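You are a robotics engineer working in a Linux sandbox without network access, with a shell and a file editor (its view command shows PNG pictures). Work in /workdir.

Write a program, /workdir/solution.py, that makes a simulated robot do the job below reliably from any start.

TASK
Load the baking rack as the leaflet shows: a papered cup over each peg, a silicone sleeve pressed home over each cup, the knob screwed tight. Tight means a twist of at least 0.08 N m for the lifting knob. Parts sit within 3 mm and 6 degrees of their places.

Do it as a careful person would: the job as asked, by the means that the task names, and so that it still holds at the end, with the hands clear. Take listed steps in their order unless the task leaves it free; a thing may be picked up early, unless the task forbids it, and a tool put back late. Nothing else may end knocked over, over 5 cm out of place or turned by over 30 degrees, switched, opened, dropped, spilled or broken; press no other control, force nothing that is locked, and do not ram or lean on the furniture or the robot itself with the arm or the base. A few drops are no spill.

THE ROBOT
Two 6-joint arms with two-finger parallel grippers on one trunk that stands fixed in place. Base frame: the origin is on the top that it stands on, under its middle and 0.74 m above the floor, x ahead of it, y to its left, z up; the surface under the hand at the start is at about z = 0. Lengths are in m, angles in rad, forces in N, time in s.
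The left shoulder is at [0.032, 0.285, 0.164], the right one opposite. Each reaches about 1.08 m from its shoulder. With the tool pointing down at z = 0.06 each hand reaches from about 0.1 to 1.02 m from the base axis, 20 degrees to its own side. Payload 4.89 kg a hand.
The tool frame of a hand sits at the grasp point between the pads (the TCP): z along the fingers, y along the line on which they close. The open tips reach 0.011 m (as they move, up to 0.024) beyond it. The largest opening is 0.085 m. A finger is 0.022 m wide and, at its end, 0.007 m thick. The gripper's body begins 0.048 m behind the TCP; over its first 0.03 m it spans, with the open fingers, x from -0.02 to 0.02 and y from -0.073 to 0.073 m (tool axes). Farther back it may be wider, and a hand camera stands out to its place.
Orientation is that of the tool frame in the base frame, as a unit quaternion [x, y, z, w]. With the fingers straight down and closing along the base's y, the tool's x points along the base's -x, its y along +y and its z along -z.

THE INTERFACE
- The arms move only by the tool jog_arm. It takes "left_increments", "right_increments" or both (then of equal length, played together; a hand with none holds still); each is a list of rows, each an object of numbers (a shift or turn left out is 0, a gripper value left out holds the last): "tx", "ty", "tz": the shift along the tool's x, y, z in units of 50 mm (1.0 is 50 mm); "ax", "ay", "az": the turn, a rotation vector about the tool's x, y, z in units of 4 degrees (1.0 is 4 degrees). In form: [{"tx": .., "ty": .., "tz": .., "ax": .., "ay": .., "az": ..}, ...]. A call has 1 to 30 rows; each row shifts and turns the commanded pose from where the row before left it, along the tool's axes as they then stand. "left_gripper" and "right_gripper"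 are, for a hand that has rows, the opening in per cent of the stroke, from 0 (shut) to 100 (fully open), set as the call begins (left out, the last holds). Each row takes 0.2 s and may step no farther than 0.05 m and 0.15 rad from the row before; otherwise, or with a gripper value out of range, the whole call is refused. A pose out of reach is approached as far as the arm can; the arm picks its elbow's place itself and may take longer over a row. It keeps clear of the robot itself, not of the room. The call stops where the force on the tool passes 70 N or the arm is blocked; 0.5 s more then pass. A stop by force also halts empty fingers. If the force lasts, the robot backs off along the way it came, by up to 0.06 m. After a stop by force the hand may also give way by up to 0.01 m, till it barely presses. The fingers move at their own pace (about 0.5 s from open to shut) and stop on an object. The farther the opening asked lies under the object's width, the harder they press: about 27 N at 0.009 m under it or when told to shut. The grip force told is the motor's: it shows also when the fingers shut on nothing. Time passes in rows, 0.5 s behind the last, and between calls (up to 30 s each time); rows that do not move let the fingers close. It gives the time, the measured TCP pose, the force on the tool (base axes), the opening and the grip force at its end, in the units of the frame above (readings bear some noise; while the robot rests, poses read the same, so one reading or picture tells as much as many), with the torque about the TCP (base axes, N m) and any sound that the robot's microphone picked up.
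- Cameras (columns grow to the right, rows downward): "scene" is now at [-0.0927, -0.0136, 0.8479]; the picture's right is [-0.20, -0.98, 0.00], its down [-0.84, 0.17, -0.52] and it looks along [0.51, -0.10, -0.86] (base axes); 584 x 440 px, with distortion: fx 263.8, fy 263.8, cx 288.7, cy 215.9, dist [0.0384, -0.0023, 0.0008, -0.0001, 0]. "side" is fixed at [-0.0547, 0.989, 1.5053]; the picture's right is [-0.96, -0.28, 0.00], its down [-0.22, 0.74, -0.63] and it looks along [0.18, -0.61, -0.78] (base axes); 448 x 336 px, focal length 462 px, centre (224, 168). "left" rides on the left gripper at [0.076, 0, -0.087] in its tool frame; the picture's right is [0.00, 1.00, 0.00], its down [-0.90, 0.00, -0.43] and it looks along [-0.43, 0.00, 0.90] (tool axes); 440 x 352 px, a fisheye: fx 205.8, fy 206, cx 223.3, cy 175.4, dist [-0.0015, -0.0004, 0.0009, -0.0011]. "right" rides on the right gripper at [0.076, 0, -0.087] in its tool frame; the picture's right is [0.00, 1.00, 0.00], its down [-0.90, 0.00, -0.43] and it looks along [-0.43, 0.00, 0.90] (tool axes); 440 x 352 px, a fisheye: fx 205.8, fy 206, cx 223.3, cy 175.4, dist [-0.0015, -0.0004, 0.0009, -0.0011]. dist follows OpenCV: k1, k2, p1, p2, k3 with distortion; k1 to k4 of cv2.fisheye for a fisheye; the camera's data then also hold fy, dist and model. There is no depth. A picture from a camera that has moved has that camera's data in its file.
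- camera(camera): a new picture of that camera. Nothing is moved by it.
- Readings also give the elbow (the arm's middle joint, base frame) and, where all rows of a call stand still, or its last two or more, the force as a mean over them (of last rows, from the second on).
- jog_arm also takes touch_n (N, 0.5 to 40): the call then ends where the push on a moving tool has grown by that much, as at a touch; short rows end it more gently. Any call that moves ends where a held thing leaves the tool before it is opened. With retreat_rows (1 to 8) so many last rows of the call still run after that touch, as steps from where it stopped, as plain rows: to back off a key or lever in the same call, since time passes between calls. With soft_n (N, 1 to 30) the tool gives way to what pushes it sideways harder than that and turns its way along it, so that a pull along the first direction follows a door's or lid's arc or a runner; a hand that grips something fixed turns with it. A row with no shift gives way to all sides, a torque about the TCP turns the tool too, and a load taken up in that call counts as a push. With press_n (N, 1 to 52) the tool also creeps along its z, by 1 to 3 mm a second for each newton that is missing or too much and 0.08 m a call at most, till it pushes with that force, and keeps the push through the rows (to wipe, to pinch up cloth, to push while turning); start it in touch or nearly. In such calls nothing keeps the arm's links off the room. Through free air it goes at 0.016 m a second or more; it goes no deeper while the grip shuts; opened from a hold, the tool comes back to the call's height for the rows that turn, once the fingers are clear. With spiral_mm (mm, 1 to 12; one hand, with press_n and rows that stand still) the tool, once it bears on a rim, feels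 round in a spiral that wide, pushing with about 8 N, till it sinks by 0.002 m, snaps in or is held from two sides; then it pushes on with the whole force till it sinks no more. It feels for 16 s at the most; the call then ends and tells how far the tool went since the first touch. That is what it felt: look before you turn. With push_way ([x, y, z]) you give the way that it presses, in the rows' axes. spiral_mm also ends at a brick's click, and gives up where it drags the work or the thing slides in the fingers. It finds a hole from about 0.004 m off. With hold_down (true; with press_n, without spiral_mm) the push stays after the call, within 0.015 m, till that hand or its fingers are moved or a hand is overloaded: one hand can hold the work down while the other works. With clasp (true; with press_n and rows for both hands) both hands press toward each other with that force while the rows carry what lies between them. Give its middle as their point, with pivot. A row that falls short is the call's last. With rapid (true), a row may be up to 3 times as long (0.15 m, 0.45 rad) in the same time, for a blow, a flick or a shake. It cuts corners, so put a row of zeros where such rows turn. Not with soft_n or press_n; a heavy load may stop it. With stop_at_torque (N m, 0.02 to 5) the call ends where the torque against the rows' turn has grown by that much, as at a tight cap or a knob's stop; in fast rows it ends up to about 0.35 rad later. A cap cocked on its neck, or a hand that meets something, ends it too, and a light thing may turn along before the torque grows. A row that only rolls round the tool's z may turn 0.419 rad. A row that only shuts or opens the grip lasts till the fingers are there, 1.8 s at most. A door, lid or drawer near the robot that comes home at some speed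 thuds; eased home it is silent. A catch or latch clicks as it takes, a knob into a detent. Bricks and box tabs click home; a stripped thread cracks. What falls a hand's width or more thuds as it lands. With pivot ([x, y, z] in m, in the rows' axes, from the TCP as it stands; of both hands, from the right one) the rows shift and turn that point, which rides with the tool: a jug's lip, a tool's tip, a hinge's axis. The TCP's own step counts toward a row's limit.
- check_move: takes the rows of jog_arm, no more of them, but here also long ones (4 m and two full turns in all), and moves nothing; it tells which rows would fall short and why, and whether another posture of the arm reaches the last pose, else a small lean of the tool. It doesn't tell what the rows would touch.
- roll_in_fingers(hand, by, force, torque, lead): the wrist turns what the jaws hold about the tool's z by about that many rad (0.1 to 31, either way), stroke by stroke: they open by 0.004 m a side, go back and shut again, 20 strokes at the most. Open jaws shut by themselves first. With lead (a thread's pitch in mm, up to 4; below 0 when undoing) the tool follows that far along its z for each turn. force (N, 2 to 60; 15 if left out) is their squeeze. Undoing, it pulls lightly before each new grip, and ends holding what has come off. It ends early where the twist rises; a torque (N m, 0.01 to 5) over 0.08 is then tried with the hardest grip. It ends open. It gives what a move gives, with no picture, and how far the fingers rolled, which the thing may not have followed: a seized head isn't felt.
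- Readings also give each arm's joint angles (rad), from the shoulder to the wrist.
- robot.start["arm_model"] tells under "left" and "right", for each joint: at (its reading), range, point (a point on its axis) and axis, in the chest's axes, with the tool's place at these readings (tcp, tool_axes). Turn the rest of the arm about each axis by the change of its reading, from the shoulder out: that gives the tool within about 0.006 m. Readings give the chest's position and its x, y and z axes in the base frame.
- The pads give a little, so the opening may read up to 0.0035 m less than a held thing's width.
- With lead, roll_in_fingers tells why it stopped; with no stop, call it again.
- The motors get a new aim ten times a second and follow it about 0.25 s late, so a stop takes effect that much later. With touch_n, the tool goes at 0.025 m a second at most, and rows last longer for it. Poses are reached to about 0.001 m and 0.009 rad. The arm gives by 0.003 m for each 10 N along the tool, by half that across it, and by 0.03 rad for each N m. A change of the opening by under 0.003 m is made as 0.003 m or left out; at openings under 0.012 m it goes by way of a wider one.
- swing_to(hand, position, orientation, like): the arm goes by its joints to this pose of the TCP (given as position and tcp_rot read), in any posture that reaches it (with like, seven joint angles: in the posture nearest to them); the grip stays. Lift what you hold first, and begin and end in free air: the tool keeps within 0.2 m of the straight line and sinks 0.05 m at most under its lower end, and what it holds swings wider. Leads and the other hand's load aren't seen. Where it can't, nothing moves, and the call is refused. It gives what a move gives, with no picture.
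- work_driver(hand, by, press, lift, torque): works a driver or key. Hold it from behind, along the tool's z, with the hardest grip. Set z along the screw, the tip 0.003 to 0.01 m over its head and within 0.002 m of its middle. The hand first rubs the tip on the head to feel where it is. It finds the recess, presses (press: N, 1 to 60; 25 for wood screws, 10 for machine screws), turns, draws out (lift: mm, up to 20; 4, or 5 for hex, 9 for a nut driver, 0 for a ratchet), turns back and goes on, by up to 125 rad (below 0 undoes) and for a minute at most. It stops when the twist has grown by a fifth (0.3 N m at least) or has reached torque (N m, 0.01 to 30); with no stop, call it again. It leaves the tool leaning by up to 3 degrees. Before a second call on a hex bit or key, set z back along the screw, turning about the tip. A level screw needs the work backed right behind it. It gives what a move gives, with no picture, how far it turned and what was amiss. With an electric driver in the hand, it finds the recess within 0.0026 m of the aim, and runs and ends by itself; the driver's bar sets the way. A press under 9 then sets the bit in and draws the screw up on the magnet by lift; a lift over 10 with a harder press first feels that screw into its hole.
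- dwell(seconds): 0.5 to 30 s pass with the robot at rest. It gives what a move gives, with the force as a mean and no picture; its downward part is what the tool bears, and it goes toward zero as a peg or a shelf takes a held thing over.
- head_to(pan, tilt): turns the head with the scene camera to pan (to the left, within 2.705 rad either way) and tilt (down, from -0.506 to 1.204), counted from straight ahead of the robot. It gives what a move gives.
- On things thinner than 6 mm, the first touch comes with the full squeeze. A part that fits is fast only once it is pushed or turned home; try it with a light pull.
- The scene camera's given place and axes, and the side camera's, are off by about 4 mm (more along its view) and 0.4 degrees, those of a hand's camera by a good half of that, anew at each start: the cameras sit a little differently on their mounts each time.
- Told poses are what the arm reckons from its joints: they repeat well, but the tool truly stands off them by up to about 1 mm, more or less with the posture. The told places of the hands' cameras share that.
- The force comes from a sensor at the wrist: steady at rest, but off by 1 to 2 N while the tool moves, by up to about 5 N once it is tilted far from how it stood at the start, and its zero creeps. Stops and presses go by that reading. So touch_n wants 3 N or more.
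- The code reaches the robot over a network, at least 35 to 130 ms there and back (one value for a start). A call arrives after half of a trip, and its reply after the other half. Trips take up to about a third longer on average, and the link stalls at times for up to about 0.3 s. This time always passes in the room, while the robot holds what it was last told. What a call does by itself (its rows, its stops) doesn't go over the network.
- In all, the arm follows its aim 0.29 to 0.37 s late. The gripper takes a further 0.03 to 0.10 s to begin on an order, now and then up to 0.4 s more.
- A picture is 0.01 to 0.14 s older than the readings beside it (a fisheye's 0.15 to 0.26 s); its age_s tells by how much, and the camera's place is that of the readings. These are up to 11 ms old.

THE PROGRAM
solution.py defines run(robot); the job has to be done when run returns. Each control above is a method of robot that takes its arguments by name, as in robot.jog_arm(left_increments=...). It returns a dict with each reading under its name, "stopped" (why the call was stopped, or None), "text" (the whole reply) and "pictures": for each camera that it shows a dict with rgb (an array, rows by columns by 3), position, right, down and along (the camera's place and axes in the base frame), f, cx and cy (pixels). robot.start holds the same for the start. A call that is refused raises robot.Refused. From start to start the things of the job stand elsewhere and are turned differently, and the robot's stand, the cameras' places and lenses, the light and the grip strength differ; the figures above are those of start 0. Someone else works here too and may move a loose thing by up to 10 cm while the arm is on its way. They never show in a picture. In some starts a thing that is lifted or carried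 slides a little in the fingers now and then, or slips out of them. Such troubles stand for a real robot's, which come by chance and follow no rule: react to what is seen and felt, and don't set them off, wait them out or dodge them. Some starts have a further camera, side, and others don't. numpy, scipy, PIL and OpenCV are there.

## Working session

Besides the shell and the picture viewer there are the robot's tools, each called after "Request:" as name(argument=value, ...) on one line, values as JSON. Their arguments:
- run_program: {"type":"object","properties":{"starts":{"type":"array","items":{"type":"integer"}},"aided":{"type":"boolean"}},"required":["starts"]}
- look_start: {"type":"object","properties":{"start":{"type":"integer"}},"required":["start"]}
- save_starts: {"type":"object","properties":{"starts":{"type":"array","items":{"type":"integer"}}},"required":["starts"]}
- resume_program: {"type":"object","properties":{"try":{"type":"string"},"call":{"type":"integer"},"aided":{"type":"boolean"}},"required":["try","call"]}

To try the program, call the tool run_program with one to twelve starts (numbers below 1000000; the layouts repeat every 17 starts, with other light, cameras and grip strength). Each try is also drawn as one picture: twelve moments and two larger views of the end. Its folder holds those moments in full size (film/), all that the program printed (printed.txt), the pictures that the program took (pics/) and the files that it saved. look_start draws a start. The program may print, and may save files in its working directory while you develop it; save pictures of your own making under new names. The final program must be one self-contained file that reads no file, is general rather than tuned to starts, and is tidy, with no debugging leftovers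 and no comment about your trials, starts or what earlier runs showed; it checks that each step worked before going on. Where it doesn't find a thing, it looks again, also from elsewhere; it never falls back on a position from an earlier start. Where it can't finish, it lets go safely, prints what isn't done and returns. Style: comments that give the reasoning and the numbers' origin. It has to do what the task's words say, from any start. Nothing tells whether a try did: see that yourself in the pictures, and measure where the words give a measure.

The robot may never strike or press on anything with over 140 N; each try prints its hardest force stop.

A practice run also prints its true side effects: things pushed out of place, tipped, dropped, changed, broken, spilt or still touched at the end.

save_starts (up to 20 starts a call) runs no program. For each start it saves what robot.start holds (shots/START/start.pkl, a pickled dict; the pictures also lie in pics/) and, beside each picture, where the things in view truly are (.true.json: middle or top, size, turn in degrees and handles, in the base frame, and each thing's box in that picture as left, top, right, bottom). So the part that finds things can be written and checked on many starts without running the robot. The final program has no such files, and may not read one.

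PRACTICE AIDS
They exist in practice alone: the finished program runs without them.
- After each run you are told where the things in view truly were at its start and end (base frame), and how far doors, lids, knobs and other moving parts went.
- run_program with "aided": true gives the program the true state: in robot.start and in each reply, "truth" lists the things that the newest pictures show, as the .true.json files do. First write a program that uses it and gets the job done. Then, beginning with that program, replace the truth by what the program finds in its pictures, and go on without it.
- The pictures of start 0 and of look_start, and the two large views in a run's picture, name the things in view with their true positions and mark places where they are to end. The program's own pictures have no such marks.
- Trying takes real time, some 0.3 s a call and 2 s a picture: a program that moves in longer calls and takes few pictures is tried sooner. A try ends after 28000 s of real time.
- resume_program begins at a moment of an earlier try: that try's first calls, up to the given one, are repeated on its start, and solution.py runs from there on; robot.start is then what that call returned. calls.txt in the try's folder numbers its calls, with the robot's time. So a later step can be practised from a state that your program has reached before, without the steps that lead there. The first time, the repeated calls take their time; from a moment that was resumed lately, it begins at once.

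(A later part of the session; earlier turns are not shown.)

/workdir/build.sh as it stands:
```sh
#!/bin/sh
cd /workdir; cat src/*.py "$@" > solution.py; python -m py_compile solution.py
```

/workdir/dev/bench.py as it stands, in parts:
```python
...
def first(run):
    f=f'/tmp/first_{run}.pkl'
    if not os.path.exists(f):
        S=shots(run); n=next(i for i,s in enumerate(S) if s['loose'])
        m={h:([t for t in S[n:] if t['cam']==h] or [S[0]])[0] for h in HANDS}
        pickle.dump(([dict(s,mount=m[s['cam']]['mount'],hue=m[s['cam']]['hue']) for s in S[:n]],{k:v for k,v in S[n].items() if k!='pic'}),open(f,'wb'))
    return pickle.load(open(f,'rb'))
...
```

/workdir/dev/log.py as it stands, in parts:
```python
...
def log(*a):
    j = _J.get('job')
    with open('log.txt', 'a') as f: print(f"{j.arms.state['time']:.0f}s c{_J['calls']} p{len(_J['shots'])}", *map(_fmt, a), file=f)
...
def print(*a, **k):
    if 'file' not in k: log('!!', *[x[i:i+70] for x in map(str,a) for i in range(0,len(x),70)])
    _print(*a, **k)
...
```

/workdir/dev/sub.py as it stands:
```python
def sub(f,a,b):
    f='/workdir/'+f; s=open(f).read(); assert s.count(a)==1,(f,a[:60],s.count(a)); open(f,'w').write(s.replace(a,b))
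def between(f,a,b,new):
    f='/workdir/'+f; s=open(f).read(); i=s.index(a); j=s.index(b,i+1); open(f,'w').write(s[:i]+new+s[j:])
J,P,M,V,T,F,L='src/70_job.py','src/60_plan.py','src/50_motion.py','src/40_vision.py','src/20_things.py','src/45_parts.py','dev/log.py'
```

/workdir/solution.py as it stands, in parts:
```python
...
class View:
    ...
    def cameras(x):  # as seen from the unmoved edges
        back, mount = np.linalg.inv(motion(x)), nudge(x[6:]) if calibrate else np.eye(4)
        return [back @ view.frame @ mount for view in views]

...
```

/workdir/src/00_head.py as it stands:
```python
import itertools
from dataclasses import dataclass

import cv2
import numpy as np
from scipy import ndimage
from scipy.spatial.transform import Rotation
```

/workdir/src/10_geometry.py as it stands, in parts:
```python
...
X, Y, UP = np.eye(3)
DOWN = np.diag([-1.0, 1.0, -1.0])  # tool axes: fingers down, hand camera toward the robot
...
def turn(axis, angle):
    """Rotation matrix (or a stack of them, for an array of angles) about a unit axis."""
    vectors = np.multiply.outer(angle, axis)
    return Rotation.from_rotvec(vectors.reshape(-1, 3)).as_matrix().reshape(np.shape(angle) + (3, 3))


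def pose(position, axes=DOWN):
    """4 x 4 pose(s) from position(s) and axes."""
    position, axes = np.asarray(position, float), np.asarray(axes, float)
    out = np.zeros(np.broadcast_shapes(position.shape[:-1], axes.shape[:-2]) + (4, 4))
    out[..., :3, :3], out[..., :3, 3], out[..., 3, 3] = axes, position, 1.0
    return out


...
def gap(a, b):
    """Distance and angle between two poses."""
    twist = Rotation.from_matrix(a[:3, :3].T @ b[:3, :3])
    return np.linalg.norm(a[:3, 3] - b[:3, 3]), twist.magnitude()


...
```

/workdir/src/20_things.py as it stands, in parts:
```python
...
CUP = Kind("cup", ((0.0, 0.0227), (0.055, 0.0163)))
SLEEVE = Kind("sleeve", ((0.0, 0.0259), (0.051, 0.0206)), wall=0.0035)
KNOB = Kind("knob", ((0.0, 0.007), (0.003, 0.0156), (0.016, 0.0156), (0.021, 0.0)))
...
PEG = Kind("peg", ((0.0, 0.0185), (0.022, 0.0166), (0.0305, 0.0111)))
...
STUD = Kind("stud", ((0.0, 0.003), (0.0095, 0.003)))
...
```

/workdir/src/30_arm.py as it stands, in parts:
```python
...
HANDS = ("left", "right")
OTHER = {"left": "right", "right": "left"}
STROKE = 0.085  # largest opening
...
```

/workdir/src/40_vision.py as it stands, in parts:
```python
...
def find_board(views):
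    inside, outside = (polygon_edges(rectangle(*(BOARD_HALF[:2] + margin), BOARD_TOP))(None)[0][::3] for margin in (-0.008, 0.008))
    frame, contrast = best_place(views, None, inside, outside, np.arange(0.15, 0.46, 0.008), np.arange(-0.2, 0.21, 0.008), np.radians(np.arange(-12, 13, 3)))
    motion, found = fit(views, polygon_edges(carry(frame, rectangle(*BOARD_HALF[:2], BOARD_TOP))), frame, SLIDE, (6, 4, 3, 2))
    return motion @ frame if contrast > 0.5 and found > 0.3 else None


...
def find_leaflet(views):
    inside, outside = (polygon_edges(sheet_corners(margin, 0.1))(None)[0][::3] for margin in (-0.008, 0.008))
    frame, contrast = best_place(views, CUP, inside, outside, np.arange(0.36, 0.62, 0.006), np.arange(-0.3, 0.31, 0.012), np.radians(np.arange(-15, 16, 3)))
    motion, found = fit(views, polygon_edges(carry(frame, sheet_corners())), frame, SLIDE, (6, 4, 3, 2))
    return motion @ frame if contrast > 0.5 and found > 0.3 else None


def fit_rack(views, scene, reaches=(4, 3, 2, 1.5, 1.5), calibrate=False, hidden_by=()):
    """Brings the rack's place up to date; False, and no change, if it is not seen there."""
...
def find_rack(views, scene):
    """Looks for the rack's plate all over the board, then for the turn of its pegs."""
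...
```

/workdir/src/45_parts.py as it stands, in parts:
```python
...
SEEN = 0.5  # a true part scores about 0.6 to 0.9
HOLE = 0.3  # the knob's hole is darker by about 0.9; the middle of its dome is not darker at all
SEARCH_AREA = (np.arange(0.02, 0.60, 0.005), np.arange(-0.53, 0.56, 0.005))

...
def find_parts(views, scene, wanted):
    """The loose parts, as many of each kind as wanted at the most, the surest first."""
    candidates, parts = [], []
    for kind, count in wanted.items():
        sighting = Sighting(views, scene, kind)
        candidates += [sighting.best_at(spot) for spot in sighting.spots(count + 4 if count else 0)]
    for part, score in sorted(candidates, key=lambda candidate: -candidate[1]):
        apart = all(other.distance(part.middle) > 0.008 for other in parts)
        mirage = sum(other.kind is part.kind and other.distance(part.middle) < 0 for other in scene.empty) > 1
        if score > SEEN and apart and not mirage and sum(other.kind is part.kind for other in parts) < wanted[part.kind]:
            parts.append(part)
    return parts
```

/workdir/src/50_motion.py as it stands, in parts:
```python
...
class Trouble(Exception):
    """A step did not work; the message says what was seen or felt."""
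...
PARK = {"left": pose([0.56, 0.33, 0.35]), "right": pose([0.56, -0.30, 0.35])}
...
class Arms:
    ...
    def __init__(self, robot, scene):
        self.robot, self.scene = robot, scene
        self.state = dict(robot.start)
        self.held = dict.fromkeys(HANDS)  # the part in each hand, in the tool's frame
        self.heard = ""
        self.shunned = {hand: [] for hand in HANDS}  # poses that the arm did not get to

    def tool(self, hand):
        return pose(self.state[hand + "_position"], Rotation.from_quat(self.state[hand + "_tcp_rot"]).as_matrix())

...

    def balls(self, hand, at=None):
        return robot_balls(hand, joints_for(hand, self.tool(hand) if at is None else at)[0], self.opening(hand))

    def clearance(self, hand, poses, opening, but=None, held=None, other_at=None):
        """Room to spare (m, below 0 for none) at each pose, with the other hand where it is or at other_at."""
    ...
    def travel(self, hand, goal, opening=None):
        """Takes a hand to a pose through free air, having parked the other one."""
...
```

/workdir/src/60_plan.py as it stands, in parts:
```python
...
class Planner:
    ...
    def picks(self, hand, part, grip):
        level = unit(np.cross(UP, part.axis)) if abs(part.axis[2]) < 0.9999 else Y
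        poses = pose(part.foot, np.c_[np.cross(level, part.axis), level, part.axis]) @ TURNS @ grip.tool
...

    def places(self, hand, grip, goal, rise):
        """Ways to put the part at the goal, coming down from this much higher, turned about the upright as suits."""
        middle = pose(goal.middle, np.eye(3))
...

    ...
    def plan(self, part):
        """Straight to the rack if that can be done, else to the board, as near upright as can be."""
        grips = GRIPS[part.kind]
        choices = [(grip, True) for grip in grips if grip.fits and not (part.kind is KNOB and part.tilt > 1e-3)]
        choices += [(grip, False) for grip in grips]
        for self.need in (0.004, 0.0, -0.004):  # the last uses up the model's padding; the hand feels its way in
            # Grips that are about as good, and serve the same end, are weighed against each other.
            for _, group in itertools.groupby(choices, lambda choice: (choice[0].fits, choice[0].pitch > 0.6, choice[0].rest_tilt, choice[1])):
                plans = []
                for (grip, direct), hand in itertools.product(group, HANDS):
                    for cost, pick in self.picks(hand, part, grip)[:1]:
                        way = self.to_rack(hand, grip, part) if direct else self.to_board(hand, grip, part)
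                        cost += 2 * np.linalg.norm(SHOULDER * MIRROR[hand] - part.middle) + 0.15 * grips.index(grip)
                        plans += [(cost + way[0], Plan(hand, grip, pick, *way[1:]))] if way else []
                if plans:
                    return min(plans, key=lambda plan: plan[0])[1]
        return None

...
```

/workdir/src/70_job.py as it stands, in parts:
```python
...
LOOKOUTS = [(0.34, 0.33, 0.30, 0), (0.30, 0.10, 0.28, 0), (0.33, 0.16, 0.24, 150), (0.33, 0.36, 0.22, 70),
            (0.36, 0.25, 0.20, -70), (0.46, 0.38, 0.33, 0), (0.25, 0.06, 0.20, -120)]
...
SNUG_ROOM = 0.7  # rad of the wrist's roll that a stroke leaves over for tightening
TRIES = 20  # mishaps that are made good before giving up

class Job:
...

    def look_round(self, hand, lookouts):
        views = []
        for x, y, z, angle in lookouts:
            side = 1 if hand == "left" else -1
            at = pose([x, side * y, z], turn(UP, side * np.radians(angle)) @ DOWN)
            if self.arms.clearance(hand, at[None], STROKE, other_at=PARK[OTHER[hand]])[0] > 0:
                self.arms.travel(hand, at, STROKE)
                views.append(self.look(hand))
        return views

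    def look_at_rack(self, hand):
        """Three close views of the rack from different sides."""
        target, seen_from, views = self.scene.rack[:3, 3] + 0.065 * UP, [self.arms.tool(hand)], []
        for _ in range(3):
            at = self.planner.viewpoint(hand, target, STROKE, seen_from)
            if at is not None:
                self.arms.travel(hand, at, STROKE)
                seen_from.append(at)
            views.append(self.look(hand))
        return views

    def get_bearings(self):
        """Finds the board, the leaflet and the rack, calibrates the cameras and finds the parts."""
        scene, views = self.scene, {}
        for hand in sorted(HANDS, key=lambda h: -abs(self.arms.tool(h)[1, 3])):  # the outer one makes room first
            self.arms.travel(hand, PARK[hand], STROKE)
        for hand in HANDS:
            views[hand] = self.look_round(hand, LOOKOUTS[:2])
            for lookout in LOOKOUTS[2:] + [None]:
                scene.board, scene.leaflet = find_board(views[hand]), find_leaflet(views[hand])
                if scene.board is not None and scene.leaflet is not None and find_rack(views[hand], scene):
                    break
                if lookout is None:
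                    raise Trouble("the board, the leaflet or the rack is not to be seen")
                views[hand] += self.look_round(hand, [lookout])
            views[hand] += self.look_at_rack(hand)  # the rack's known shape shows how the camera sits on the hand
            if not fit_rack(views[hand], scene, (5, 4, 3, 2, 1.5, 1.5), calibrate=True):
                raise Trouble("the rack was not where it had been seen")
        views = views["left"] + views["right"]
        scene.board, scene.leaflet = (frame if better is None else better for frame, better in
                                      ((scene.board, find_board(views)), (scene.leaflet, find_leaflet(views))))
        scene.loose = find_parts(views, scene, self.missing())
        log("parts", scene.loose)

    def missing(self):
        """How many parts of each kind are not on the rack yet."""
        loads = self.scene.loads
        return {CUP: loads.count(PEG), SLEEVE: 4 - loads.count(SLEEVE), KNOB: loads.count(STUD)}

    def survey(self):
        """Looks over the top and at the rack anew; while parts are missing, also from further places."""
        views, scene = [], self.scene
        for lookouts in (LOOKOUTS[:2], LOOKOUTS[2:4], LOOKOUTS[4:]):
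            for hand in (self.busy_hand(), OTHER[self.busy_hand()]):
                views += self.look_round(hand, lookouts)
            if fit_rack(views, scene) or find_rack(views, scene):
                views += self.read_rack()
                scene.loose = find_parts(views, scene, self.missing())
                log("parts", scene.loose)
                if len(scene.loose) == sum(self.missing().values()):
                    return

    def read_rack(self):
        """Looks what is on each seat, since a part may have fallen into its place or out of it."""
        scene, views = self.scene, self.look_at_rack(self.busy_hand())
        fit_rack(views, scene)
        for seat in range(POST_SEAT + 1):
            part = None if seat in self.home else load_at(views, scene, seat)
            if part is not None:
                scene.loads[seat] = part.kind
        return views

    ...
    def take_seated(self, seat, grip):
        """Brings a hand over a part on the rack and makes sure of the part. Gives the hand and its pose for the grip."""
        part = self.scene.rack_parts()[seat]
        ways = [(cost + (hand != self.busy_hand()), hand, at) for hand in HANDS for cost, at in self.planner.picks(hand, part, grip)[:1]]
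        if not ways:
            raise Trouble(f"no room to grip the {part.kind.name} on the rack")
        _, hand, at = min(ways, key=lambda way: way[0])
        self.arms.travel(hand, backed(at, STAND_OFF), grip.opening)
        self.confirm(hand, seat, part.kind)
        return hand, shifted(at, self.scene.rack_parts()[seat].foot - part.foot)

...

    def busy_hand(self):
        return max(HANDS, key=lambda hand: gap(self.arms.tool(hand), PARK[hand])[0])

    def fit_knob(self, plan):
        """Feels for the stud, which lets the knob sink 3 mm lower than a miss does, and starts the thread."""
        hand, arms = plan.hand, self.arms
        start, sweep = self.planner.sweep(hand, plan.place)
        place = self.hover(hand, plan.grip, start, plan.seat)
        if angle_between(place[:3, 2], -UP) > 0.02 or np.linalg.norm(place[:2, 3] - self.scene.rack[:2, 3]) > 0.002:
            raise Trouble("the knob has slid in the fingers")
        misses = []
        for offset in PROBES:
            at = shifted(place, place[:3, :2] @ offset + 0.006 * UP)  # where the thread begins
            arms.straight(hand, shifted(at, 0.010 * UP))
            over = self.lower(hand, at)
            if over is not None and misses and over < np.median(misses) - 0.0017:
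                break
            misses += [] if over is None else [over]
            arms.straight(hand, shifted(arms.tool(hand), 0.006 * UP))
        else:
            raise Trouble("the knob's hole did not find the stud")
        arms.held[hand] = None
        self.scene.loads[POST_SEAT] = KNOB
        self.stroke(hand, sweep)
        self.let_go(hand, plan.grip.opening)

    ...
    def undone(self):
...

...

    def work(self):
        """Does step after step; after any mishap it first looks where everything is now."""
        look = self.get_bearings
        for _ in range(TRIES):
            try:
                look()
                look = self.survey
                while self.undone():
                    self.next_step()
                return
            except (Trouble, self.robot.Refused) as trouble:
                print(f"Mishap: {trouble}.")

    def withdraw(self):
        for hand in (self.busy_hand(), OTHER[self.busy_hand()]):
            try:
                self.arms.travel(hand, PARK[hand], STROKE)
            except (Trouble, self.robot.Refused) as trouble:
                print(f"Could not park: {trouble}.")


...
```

```bash
cd /workdir && cp -r src /tmp/src_before_eyes && python - <<'E'
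exec(open('dev/sub.py').read())
sub(M,'''        self.held = dict.fromkeys(HANDS)  # the part''','''        self.in_use = HANDS  # a hand whose camera shows too little stays parked
        self.held = dict.fromkeys(HANDS)  # the part''')
sub(M,'''    def balls(self, hand, at=None):''','''    def in_turn(self):
        """The hands in use, the one that is out at work first."""
        return sorted(self.in_use, key=lambda hand: -gap(self.tool(hand), PARK[hand])[0])

    def balls(self, hand, at=None):''')
sub(P,'itertools.product(group, HANDS)','itertools.product(group, self.arms.in_use)')
between(J,'    def look_round','    def look_at_rack','''    def look_round(self, hand, lookouts):
        """Views from the lookouts on the hand's side; a hand that works alone also takes those it can reach on the other."""
        views, own = [], 1 if hand == "left" else -1
        for side, (x, y, z, angle) in itertools.product((own,) if OTHER[hand] in self.arms.in_use else (own, -own), lookouts):
            at = pose([x, side * y, z], turn(UP, side * np.radians(angle)) @ DOWN)
            if self.arms.clearance(hand, at[None], STROKE, other_at=PARK[OTHER[hand]])[0] > 0:
                self.arms.travel(hand, at, STROKE)
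                views.append(self.look(hand))
        return views

''')
between(J,'    def get_bearings','    def read_rack','''    def get_bearings(self):
        """Finds the board, the leaflet and the rack, calibrates the cameras and finds the parts."""
        arms, scene = self.arms, self.scene
        for hand in sorted(HANDS, key=lambda h: -abs(arms.tool(h)[1, 3])):  # the outer one makes room first
            arms.travel(hand, PARK[hand], STROKE)
        views = {hand: self.look_round(hand, LOOKOUTS[:2]) for hand in arms.in_turn()}
        glare = {hand: np.mean([view.glare[view.free > 0].mean() for view in views[hand]]) for hand in views}
        arms.in_use = [hand for hand in views if glare[hand] <= max(MOST_GLARE, min(glare.values()))]
        log("glare", *glare.items())
        for hand in arms.in_turn():
            for lookout in LOOKOUTS[2:] + [None]:
                scene.board, scene.leaflet = find_board(views[hand]), find_leaflet(views[hand])
                if scene.board is not None and scene.leaflet is not None and find_rack(views[hand], scene):
                    break
                if lookout is None:
                    raise Trouble("the board, the leaflet or the rack is not to be seen")
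                views[hand] += self.look_round(hand, [lookout])
            views[hand] += self.look_at_rack(hand)  # the rack's known shape shows how the camera sits on the hand
            if not fit_rack(views[hand], scene, (5, 4, 3, 2, 1.5, 1.5), calibrate=True):
                raise Trouble("the rack was not where it had been seen")
        views = [view for hand in arms.in_use for view in views[hand]]
        scene.board, scene.leaflet = (frame if better is None else better for frame, better in
                                      ((scene.board, find_board(views)), (scene.leaflet, find_leaflet(views))))
        if not self.find_loose(views):
            self.survey()

    def missing(self):
        """How many parts of each kind are not on the rack yet."""
        loads = self.scene.loads
        return {CUP: loads.count(PEG), SLEEVE: 4 - loads.count(SLEEVE), KNOB: loads.count(STUD)}

    def find_loose(self, views):
        """Finds the loose parts anew; True if none is lacking."""
        self.scene.loose = find_parts(views, self.scene, self.missing())
        log("parts", self.scene.loose)
        return len(self.scene.loose) == sum(self.missing().values())

    def survey(self):
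        """Looks over the top and at the rack anew; while parts are lacking, also from further places."""
        views = []
        for lookouts in (LOOKOUTS[:2], LOOKOUTS[2:4], LOOKOUTS[4:]):
            for hand in self.arms.in_turn():
                views += self.look_round(hand, lookouts)
            if fit_rack(views, self.scene) or find_rack(views, self.scene):
                views += self.read_rack()
                if self.find_loose(views):
                    return

''')
sub(J,'self.look_at_rack(self.busy_hand())','self.look_at_rack(self.arms.in_turn()[0])')
sub(J,'''        ways = [(cost + (hand != self.busy_hand()), hand, at) for hand in HANDS for cost, at in self.planner.picks(hand, part, grip)[:1]]''',
'''        ways = [(cost + wait, hand, at) for wait, hand in enumerate(self.arms.in_turn()) for cost, at in self.planner.picks(hand, part, grip)[:1]]''')
between(J,'    def busy_hand','    def fit_knob','')
sub(J,'for hand in (self.busy_hand(), OTHER[self.busy_hand()]):','for hand in self.arms.in_turn():')
between(J,'    def work(self)','    def withdraw','''    def work(self):
        """Does step after step; after any mishap it first looks where everything is now."""
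        step = look = self.get_bearings
        for _ in range(MOST_STEPS):
            try:
                step()
                step, look = self.next_step, self.survey
            except (Trouble, self.robot.Refused) as trouble:
                print(f"Mishap: {trouble}.")
                step = look
            if not self.undone():
                return

''')
sub(J,'TRIES = 20  # mishaps that are made good before giving up','MOST_GLARE = 0.65  # share of a picture that may be clipped; beyond it, white cups merge with the pale board\nMOST_STEPS = 70  # the job takes 15, standing a part up one or two more, a mishap two more')
sub(F,'SEARCH_AREA = (np.arange(0.02, 0.60, 0.005), np.arange(-0.53, 0.56, 0.005))','SEARCH_AREA = (np.arange(0.02, 0.58, 0.005), np.arange(-0.53, 0.53, 0.005))  # the top, as far as a part may get')
sub(F,'''        if score > SEEN and apart and not mirage and sum(''','''        inside = all(span[0] < place < span[-1] for span, place in zip(SEARCH_AREA, part.middle))
        if score > SEEN and apart and inside and not mirage and sum(''')
E
grep -n "busy_hand\|TRIES" src/*.py; ./build.sh dev/log.py && echo ok
```

```text
ok
```

Request:
run_program(starts=[55,51], aided=true)

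```text
start 55: the program ran to its end; ended at 708 s after 391 calls; force stops 0; side effects: none; picture: runs/026_start55/film.png
truly, at the start (base frame, m): papered shot cup middle [0.38, 0.147, 0.039], turned -105.0 degrees; papered shot cup middle [0.421, 0.225, 0.039], turned -174.0 degrees; papered shot cup middle [0.326, 0.366, 0.019], turned 167.0 degrees; papered shot cup middle [0.35, 0.26, 0.039], turned -3.0 degrees; silicone sleeve middle [0.278, -0.202, 0.037], turned -97.0 degrees; silicone sleeve middle [0.411, -0.248, 0.037], turned -163.0 degrees; silicone sleeve middle [0.17, -0.232, 0.031], turned 70.0 degrees; silicone sleeve middle [0.167, -0.092, 0.031], turned -54.0 degrees; lifting knob middle [0.342, -0.136, 0.022], turned -123.0 degrees; baking rack leaflet middle [0.613, 0.031, 0.133], turned -88.0 degrees; baking rack middle [0.31, 0.0, 0.061], turned -90.0 degrees; baking work board middle [0.31, 0.0, 0.006], turned -90.0 degrees
truly, at the end (base frame, m): papered shot cup middle [0.35, 0.036, 0.048], turned 2.0 degrees; papered shot cup middle [0.274, 0.036, 0.048], turned 96.0 degrees; papered shot cup middle [0.274, -0.04, 0.048], turned -18.0 degrees; papered shot cup middle [0.348, -0.04, 0.048], turned -10.0 degrees; silicone sleeve middle [0.274, -0.04, 0.046], turned -68.0 degrees; silicone sleeve middle [0.348, -0.04, 0.046], turned 151.0 degrees; silicone sleeve middle [0.274, 0.036, 0.046], turned 37.0 degrees; silicone sleeve middle [0.35, 0.036, 0.046], turned -60.0 degrees; lifting knob middle [0.311, -0.001, 0.112], turned -26.0 degrees; baking rack leaflet middle [0.613, 0.031, 0.133], turned -88.0 degrees
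The rack is loaded.

start 51: the program ran to its end; ended at 694 s after 396 calls; force stops 0; side effects: none; picture: runs/026_start51/film.png
truly, at the start (base frame, m): papered shot cup middle [0.206, 0.29, 0.039], turned 83.0 degrees; papered shot cup middle [0.173, 0.187, 0.033], turned 163.0 degrees; papered shot cup middle [0.35, 0.322, 0.039], turned -124.0 degrees; papered shot cup middle [0.337, 0.241, 0.039], turned -60.0 degrees; silicone sleeve middle [0.24, -0.15, 0.037], turned -170.0 degrees; silicone sleeve middle [0.452, -0.087, 0.026], turned -127.0 degrees; silicone sleeve middle [0.33, -0.358, 0.026], turned -92.0 degrees; silicone sleeve middle [0.446, -0.268, 0.032], turned 160.0 degrees; lifting knob middle [0.231, -0.347, 0.011], turned -10.0 degrees; baking rack leaflet middle [0.618, -0.069, 0.133], turned -91.0 degrees; baking rack middle [0.31, 0.0, 0.061], turned -90.0 degrees; baking work board middle [0.31, 0.0, 0.006], turned -90.0 degrees
truly, at the end (base frame, m): papered shot cup middle [0.273, 0.039, 0.048], turned -48.0 degrees; papered shot cup middle [0.348, -0.039, 0.048], turned 148.0 degrees; papered shot cup middle [0.273, -0.037, 0.048], turned -107.0 degrees; papered shot cup middle [0.35, 0.038, 0.048], turned -135.0 degrees; silicone sleeve middle [0.273, -0.037, 0.046], turned 107.0 degrees; silicone sleeve middle [0.348, -0.039, 0.046], turned -120.0 degrees; silicone sleeve middle [0.273, 0.039, 0.046], turned -19.0 degrees; silicone sleeve middle [0.35, 0.038, 0.046], turned -160.0 degrees; lifting knob middle [0.311, 0.0, 0.112], turned -168.0 degrees; baking rack leaflet middle [0.618, -0.069, 0.133], turned -91.0 degrees
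Mishap: the sleeve slipped out of the right hand.
The rack is loaded.
```

```bash
cd /workdir && grep -h "glare\|parts\|!!\|knob" runs/026_start55/log.txt runs/026_start51/log.txt | cut -c1-330
```

```text
20s c15 p4 glare [right 0.0023] [left 0.9272]
37s c25 p7 parts [<knob [343, -137, 22] 0d> <sleeve [279, -203, 37] 0d> <sleeve [168, -93, 31] 13d> <sleeve [172, -233, 32] 14d> <sleeve [412, -249, 37] 0d> <cup [351, 260, 38] 0d> <cup [381, 146, 38] 0d> <cup [329, 370, 17] 95d> <cup [422, 225, 38] 0d>]
550s c323 p60 close <knob [343, -137, 21] 0d> 0.8094 [0.7506] [1]
556s c326 p60 grip right knob 0 0.0312 None
564s c330 p61 held 0.2472 [-0.0006 0.0001 -0.0053] 0 <knob [311, -2, 142] 0d>
589s c342 p62 confirm <knob [311, -2, 116] 0d>
604s c347 p62 grip right knob 0 0.0315 None
704s c389 p63 confirm <knob [312, -3, 112] 0d>
704s c390 p64 knob -0.0001 [knob[311, -1, 112]y-26t0 rack[311, -1, 61]y-90t0]
708s c391 p64 !! The rack is loaded.
21s c15 p4 glare [left 0.3544] [right 0.0494]
51s c34 p10 parts [<knob [232, -347, 11] 0d> <cup [207, 290, 39] 0d> <cup [175, 188, 33] 16d> <cup [338, 241, 39] 0d> <sleeve [241, -150, 37] 0d> <sleeve [447, -267, 32] 17d> <cup [351, 322, 39] 0d> <sleeve [453, -86, 26] 0d>]
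93s c56 p17 parts [<knob [232, -347, 9] 13d> <cup [207, 290, 39] 0d> <cup [175, 188, 33] 15d> <cup [338, 242, 39] 0d> <sleeve [453, -87, 25] 0d> <sleeve [241, -149, 37] 0d> <sleeve [448, -269, 32] 18d> <cup [351, 322, 39] 0d> <sleeve [331, -358, 26] 0d>]
369s c218 p48 !! Mishap: the sleeve slipped out of the right hand.
395s c240 p55 parts [<knob [232, -347, 9] 13d> <sleeve [353, -341, 34] 28d> <sleeve [448, -268, 31] 19d>]
540s c326 p70 close <knob [232, -348, 10] 0d> 0.6226 [0.6986] [0.875]
546s c329 p70 grip left knob 0 0.0313 None
556s c333 p71 held 0.6097 [-0.0006 0.0002 0.0008] 0 <knob [311, 1, 142] 0d>
577s c345 p72 confirm <knob [311, 0, 116] 0d>
592s c350 p72 grip left knob 0 0.0316 None
688s c393 p73 confirm <knob [312, -1, 111] 0d>
688s c394 p74 knob -0.001 [knob[311, 0, 112]y-168t0 rack[311, 0, 61]y-90t0]
694s c396 p74 !! The rack is loaded.
```

View /workdir/runs/026_start55/film.png

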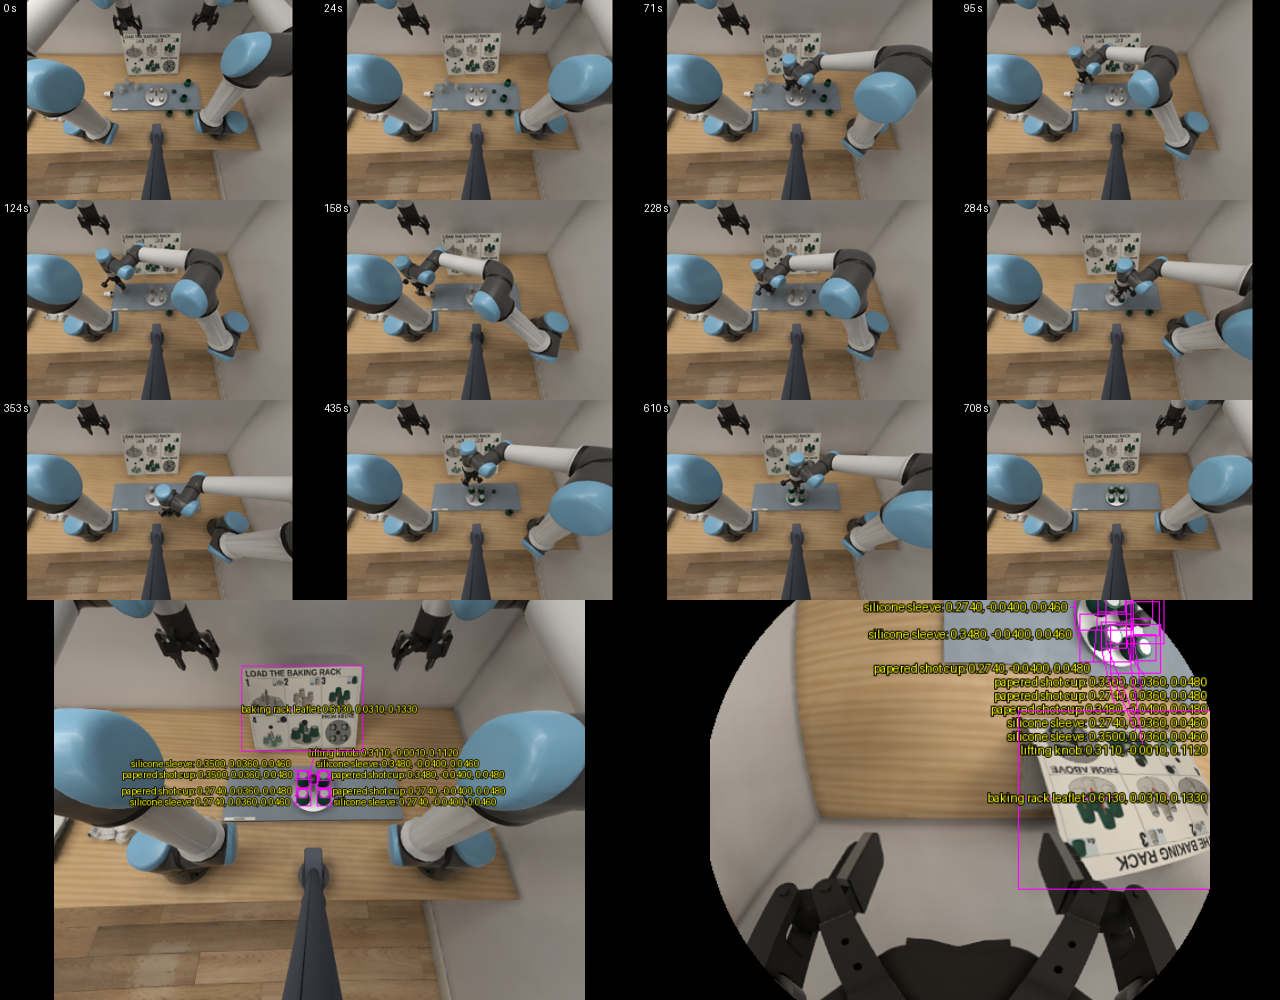

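```bash
cd /workdir && python - <<'E'
s=open('src/00_head.py').read()
doc='''"""Loads the baking rack in the leaflet's order: a cup over each peg, a sleeve pressed home over each cup, the knob.

All places come from the hand cameras. Colour gives a thing's rough place; its known shape is then fitted to the
edges in two or more views, which makes up for the lack of depth. One arm works at a time, the other waits parked.
Each move is checked against a model of both arms and of all that stands on the top.

A part is looked at again right before it is gripped, since it may have been moved, and once more over its seat,
since it may have slid in the fingers. One that lies is first stood up on the board. Each step is borne out by touch,
sound or a picture. A step that fails raises Trouble; the hand then sets down what it holds, everything is looked
for anew, and the job goes on from what is seen.
"""

'''
if not s.startswith('"""'): open('src/00_head.py','w').write(doc+s)
E
cat > final.sh <<'E'
#!/bin/sh
cd /workdir; cat src/*.py | grep -v '^ *log(' > solution.py; python -m py_compile solution.py
E
chmod +x final.sh; ./final.sh; grep -n "log(\|truth" solution.py; which black ruff autopep8 yapf; python -c "import black" ; awk '{l=length($0)} l>120{a++} l>130{b++} l>140{c++} END{print NR,a,b,c}' solution.py; grep -n '.\{121,\}' src/*.py | grep -v ': *log(' | cut -c1-260
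```

```text
417:        red, green, blue = np.moveaxis(np.log(rgb + 8), -1, 0)
1569 43 20 10
src/20_things.py:63:        rings = [ring(radius, height, np.linspace(0, 2 * np.pi, 16, endpoint=False)) for height, radius in self.kind.rims]
src/20_things.py:102:        places = [*zip(self.loads, [*PEG_FEET, POST_TOP * UP]), (POST, PLATE_TOP * UP), (PLATE, (PLATE_TOP - PLATE.height) * UP)]
src/20_things.py:112:        return (depth[..., 0] > 0.002) & (self.ground_height(points + (eye - points) * depth / (eye[2] - points[..., 2:])) > 0)
src/20_things.py:129:            d += [box_distance(points, side @ SHEET @ pose(half * [1, 0, 1], np.eye(3)), half) for side in (self.leaflet, back)]
src/30_arm.py:123:        groups = [np.r_[0, 1, 4, 14], np.r_[4:8], np.r_[7:14], np.r_[14:18], np.r_[17:24]]  # body, then links and tip of each finger
src/40_vision.py:112:        profile = (sample(self.colour, places + beside, cv2.INTER_CUBIC) + sample(self.colour, places - beside, cv2.INTER_CUBIC)) / 2
src/40_vision.py:209:                                               for view, camera, (points, pixels, normals) in zip(views, cameras(x + step), sightings)])
src/40_vision.py:240:    inside, outside = (polygon_edges(rectangle(*(BOARD_HALF[:2] + margin), BOARD_TOP))(None)[0][::3] for margin in (-0.008, 0.008))
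src/40_vision.py:241:    frame, contrast = best_place(views, None, inside, outside, np.arange(0.15, 0.46, 0.008), np.arange(-0.2, 0.21, 0.008), np.radians(np.arange(-12, 13, 3)))
src/40_vision.py:242:    motion, found = fit(views, polygon_edges(carry(frame, rectangle(*BOARD_HALF[:2], BOARD_TOP))), frame, SLIDE, (6, 4, 3, 2))
src/40_vision.py:254:    frame, contrast = best_place(views, CUP, inside, outside, np.arange(0.36, 0.62, 0.006), np.arange(-0.3, 0.31, 0.012), np.radians(np.arange(-15, 16, 3)))
src/40_vision.py:261:    motion, found = fit(views, edges_of(scene.rack_parts(), [*scene.loose, *hidden_by]), scene.rack, SLIDE, reaches, calibrate)
src/40_vision.py:273:    place, _ = best_place(views, CUP, inside, outside, x + np.arange(-0.12, 0.12, 0.004), y + np.arange(-0.3, 0.3, 0.004))
src/40_vision.py:291:        motion, found = fit(views, edges_of([part], others), part.frame, spread, (8, 5, 3, 2, 1.5) if proud else (2, 1.5))
src/45_parts.py:41:        like, known = np.moveaxis(sum(sample(image, view.project(points)) for view, image in zip(self.views, self.maps)), -1, 0)
src/45_parts.py:59:            outward = normals * np.sign(dot(normals, pixels))[:, None] * max(1.5, 0.12 * np.linalg.norm(pixels, axis=1).mean())
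src/45_parts.py:75:                darker.append((np.linalg.norm(view.eye - face), np.percentile(sample(view.light, view.project(around)), 25) - near))
src/45_parts.py:124:        if score > SEEN and apart and inside and not mirage and sum(other.kind is part.kind for other in parts) < wanted[part.kind]:
src/50_motion.py:98:                (ball_distance(outer[:, front], radii[front], arm[:, :TRUNK_BALLS], arm_radii[:TRUNK_BALLS]) - OWN_ARM_GAP) / 2,
src/50_motion.py:125:            spare = min([room(*over)] + [left for left, at_end in zip((room(up), room(down)), at_ends) if left < at_end])
src/60_plan.py:30:    return [Grip(kind, backed(pose(height * UP, turn(Y, np.radians(side * pitch)) @ DOWN), fingertip(width) - depth), width, opening, pitch <= fitting)
src/60_plan.py:46:    KNOB: round_grips(KNOB, 0.0095, 0.032, 0.050, [(0, 0.005), (0, 0.002), (15, 0.003), (30, 0.002), (45, 0), (90, 0.005), (110, 0.005), (70, 0.005), (135, 0.001), (160, 0.003), (180, 0.004)], 0),
src/60_plan.py:89:                room[left] = np.minimum(room[left], self.arms.clearance(hand, stage[left], opening, but, other_at=PARK[OTHER[hand]]))
src/60_plan.py:105:        return self.ranked(hand, poses, stages + [(backed(poses, k * STAND_OFF / 2), grip.opening) for k in range(3)], goal)
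src/60_plan.py:115:            ways += [(cost + 5 * far, place, seat) for cost, place in self.places(hand, grip, Part(part.kind, under.foot, UP), under.kind.height + 0.02)[:1]]
src/60_plan.py:123:        cost = np.linalg.norm(spots - near.middle, axis=1) + np.linalg.norm(spots - self.scene.rack[:3, 3], axis=1) - 6 * np.minimum(room, 0.07)
src/60_plan.py:134:        better = [g for g in GRIPS[part.kind] if (g.rest_tilt < tilt and tilt - g.pitch < np.radians(52) if tilt else g.fits and g.pitch < 0.2)]
src/60_plan.py:153:            for _, group in itertools.groupby(choices, lambda choice: (choice[0].fits, choice[0].pitch > 0.6, choice[0].rest_tilt, choice[1])):
src/60_plan.py:165:        """The longest clear clockwise roll of the wrist with the tool at this place on the knob: its first pose and its angle."""
src/60_plan.py:169:        clear = self.arms.clearance(hand, poses, KNOB_TURN.opening, self.scene.rack_parts()[POST_SEAT], other_at=PARK[OTHER[hand]]) > 0.002
src/60_plan.py:177:        """A pose from which the hand camera sees the target closely, and from another side than these poses do; or None."""
src/60_plan.py:180:        apart = np.min([angle_between(sight, unit(carry(other, HAND_CAMERA[None])[0] - target)) for other in unlike], axis=0)
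src/70_job.py:11:IN_HAND = {CUP: np.array([0.003, 0.0003, 0.004, 0.01, 0.1, 1e-6]), SLEEVE: np.array([0.003, 0.002, 0.004, 0.05, 0.1, 0.05]),
src/70_job.py:16:PROBES = np.array([(0, 0.0045)] + sorted(((0.0015 * (i + j % 2 / 2), 0.0013 * j) for i in range(-3, 4) for j in range(-2, 3)),
src/70_job.py:38:        return View(picture, self.cameras[hand], robot_shapes({h: (self.arms.tool(h), self.arms.opening(h)) for h in HANDS}))
src/70_job.py:41:        """Views from the lookouts on the hand's side; a hand that works alone also takes those it can reach on the other."""
src/70_job.py:43:        for side, (x, y, z, angle) in itertools.product((own,) if OTHER[hand] in self.arms.in_use else (own, -own), lookouts):
src/70_job.py:158:            if not 0.6 * grip.width < arms.opening(hand) < grip.width + (0.03 if grip.kind is SLEEVE and not grip.fits else 0.008):
src/70_job.py:191:        place to about 2 mm and 4 degrees only, which is worse than the grip does, so there a lesser change is ignored."""
src/70_job.py:197:            motion, found = fit([view], edges_of([guess]), pose(guess.middle, tool[:3, :3]), IN_HAND[grip.kind], (8, 6, 4, 3, 2, 2))
src/70_job.py:294:        """Brings a hand over a part on the rack and makes sure of the part. Gives the hand and its pose for the grip."""
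src/70_job.py:296:        ways = [(cost + wait, hand, at) for wait, hand in enumerate(self.arms.in_turn()) for cost, at in self.planner.picks(hand, part, grip)[:1]]
src/70_job.py:387:        steps = {f"{cups} of the cups not on a peg": cups, f"{sleeves} of the sleeves not pressed home": sleeves, "the knob not screwed tight": not self.tight}which: no black in (/usr/local/sbin:/usr/local/bin:/usr/sbin:/usr/bin:/sbin:/bin)
which: no ruff in (/usr/local/sbin:/usr/local/bin:/usr/sbin:/usr/bin:/sbin:/bin)
which: no autopep8 in (/usr/local/sbin:/usr/local/bin:/usr/sbin:/usr/bin:/sbin:/bin)
which: no yapf in (/usr/local/sbin:/usr/local/bin:/usr/sbin:/usr/bin:/sbin:/bin)
Traceback (most recent call last):
  File "<string>", line 1, in <module>
    import black
ModuleNotFoundError: No module named 'black'
```

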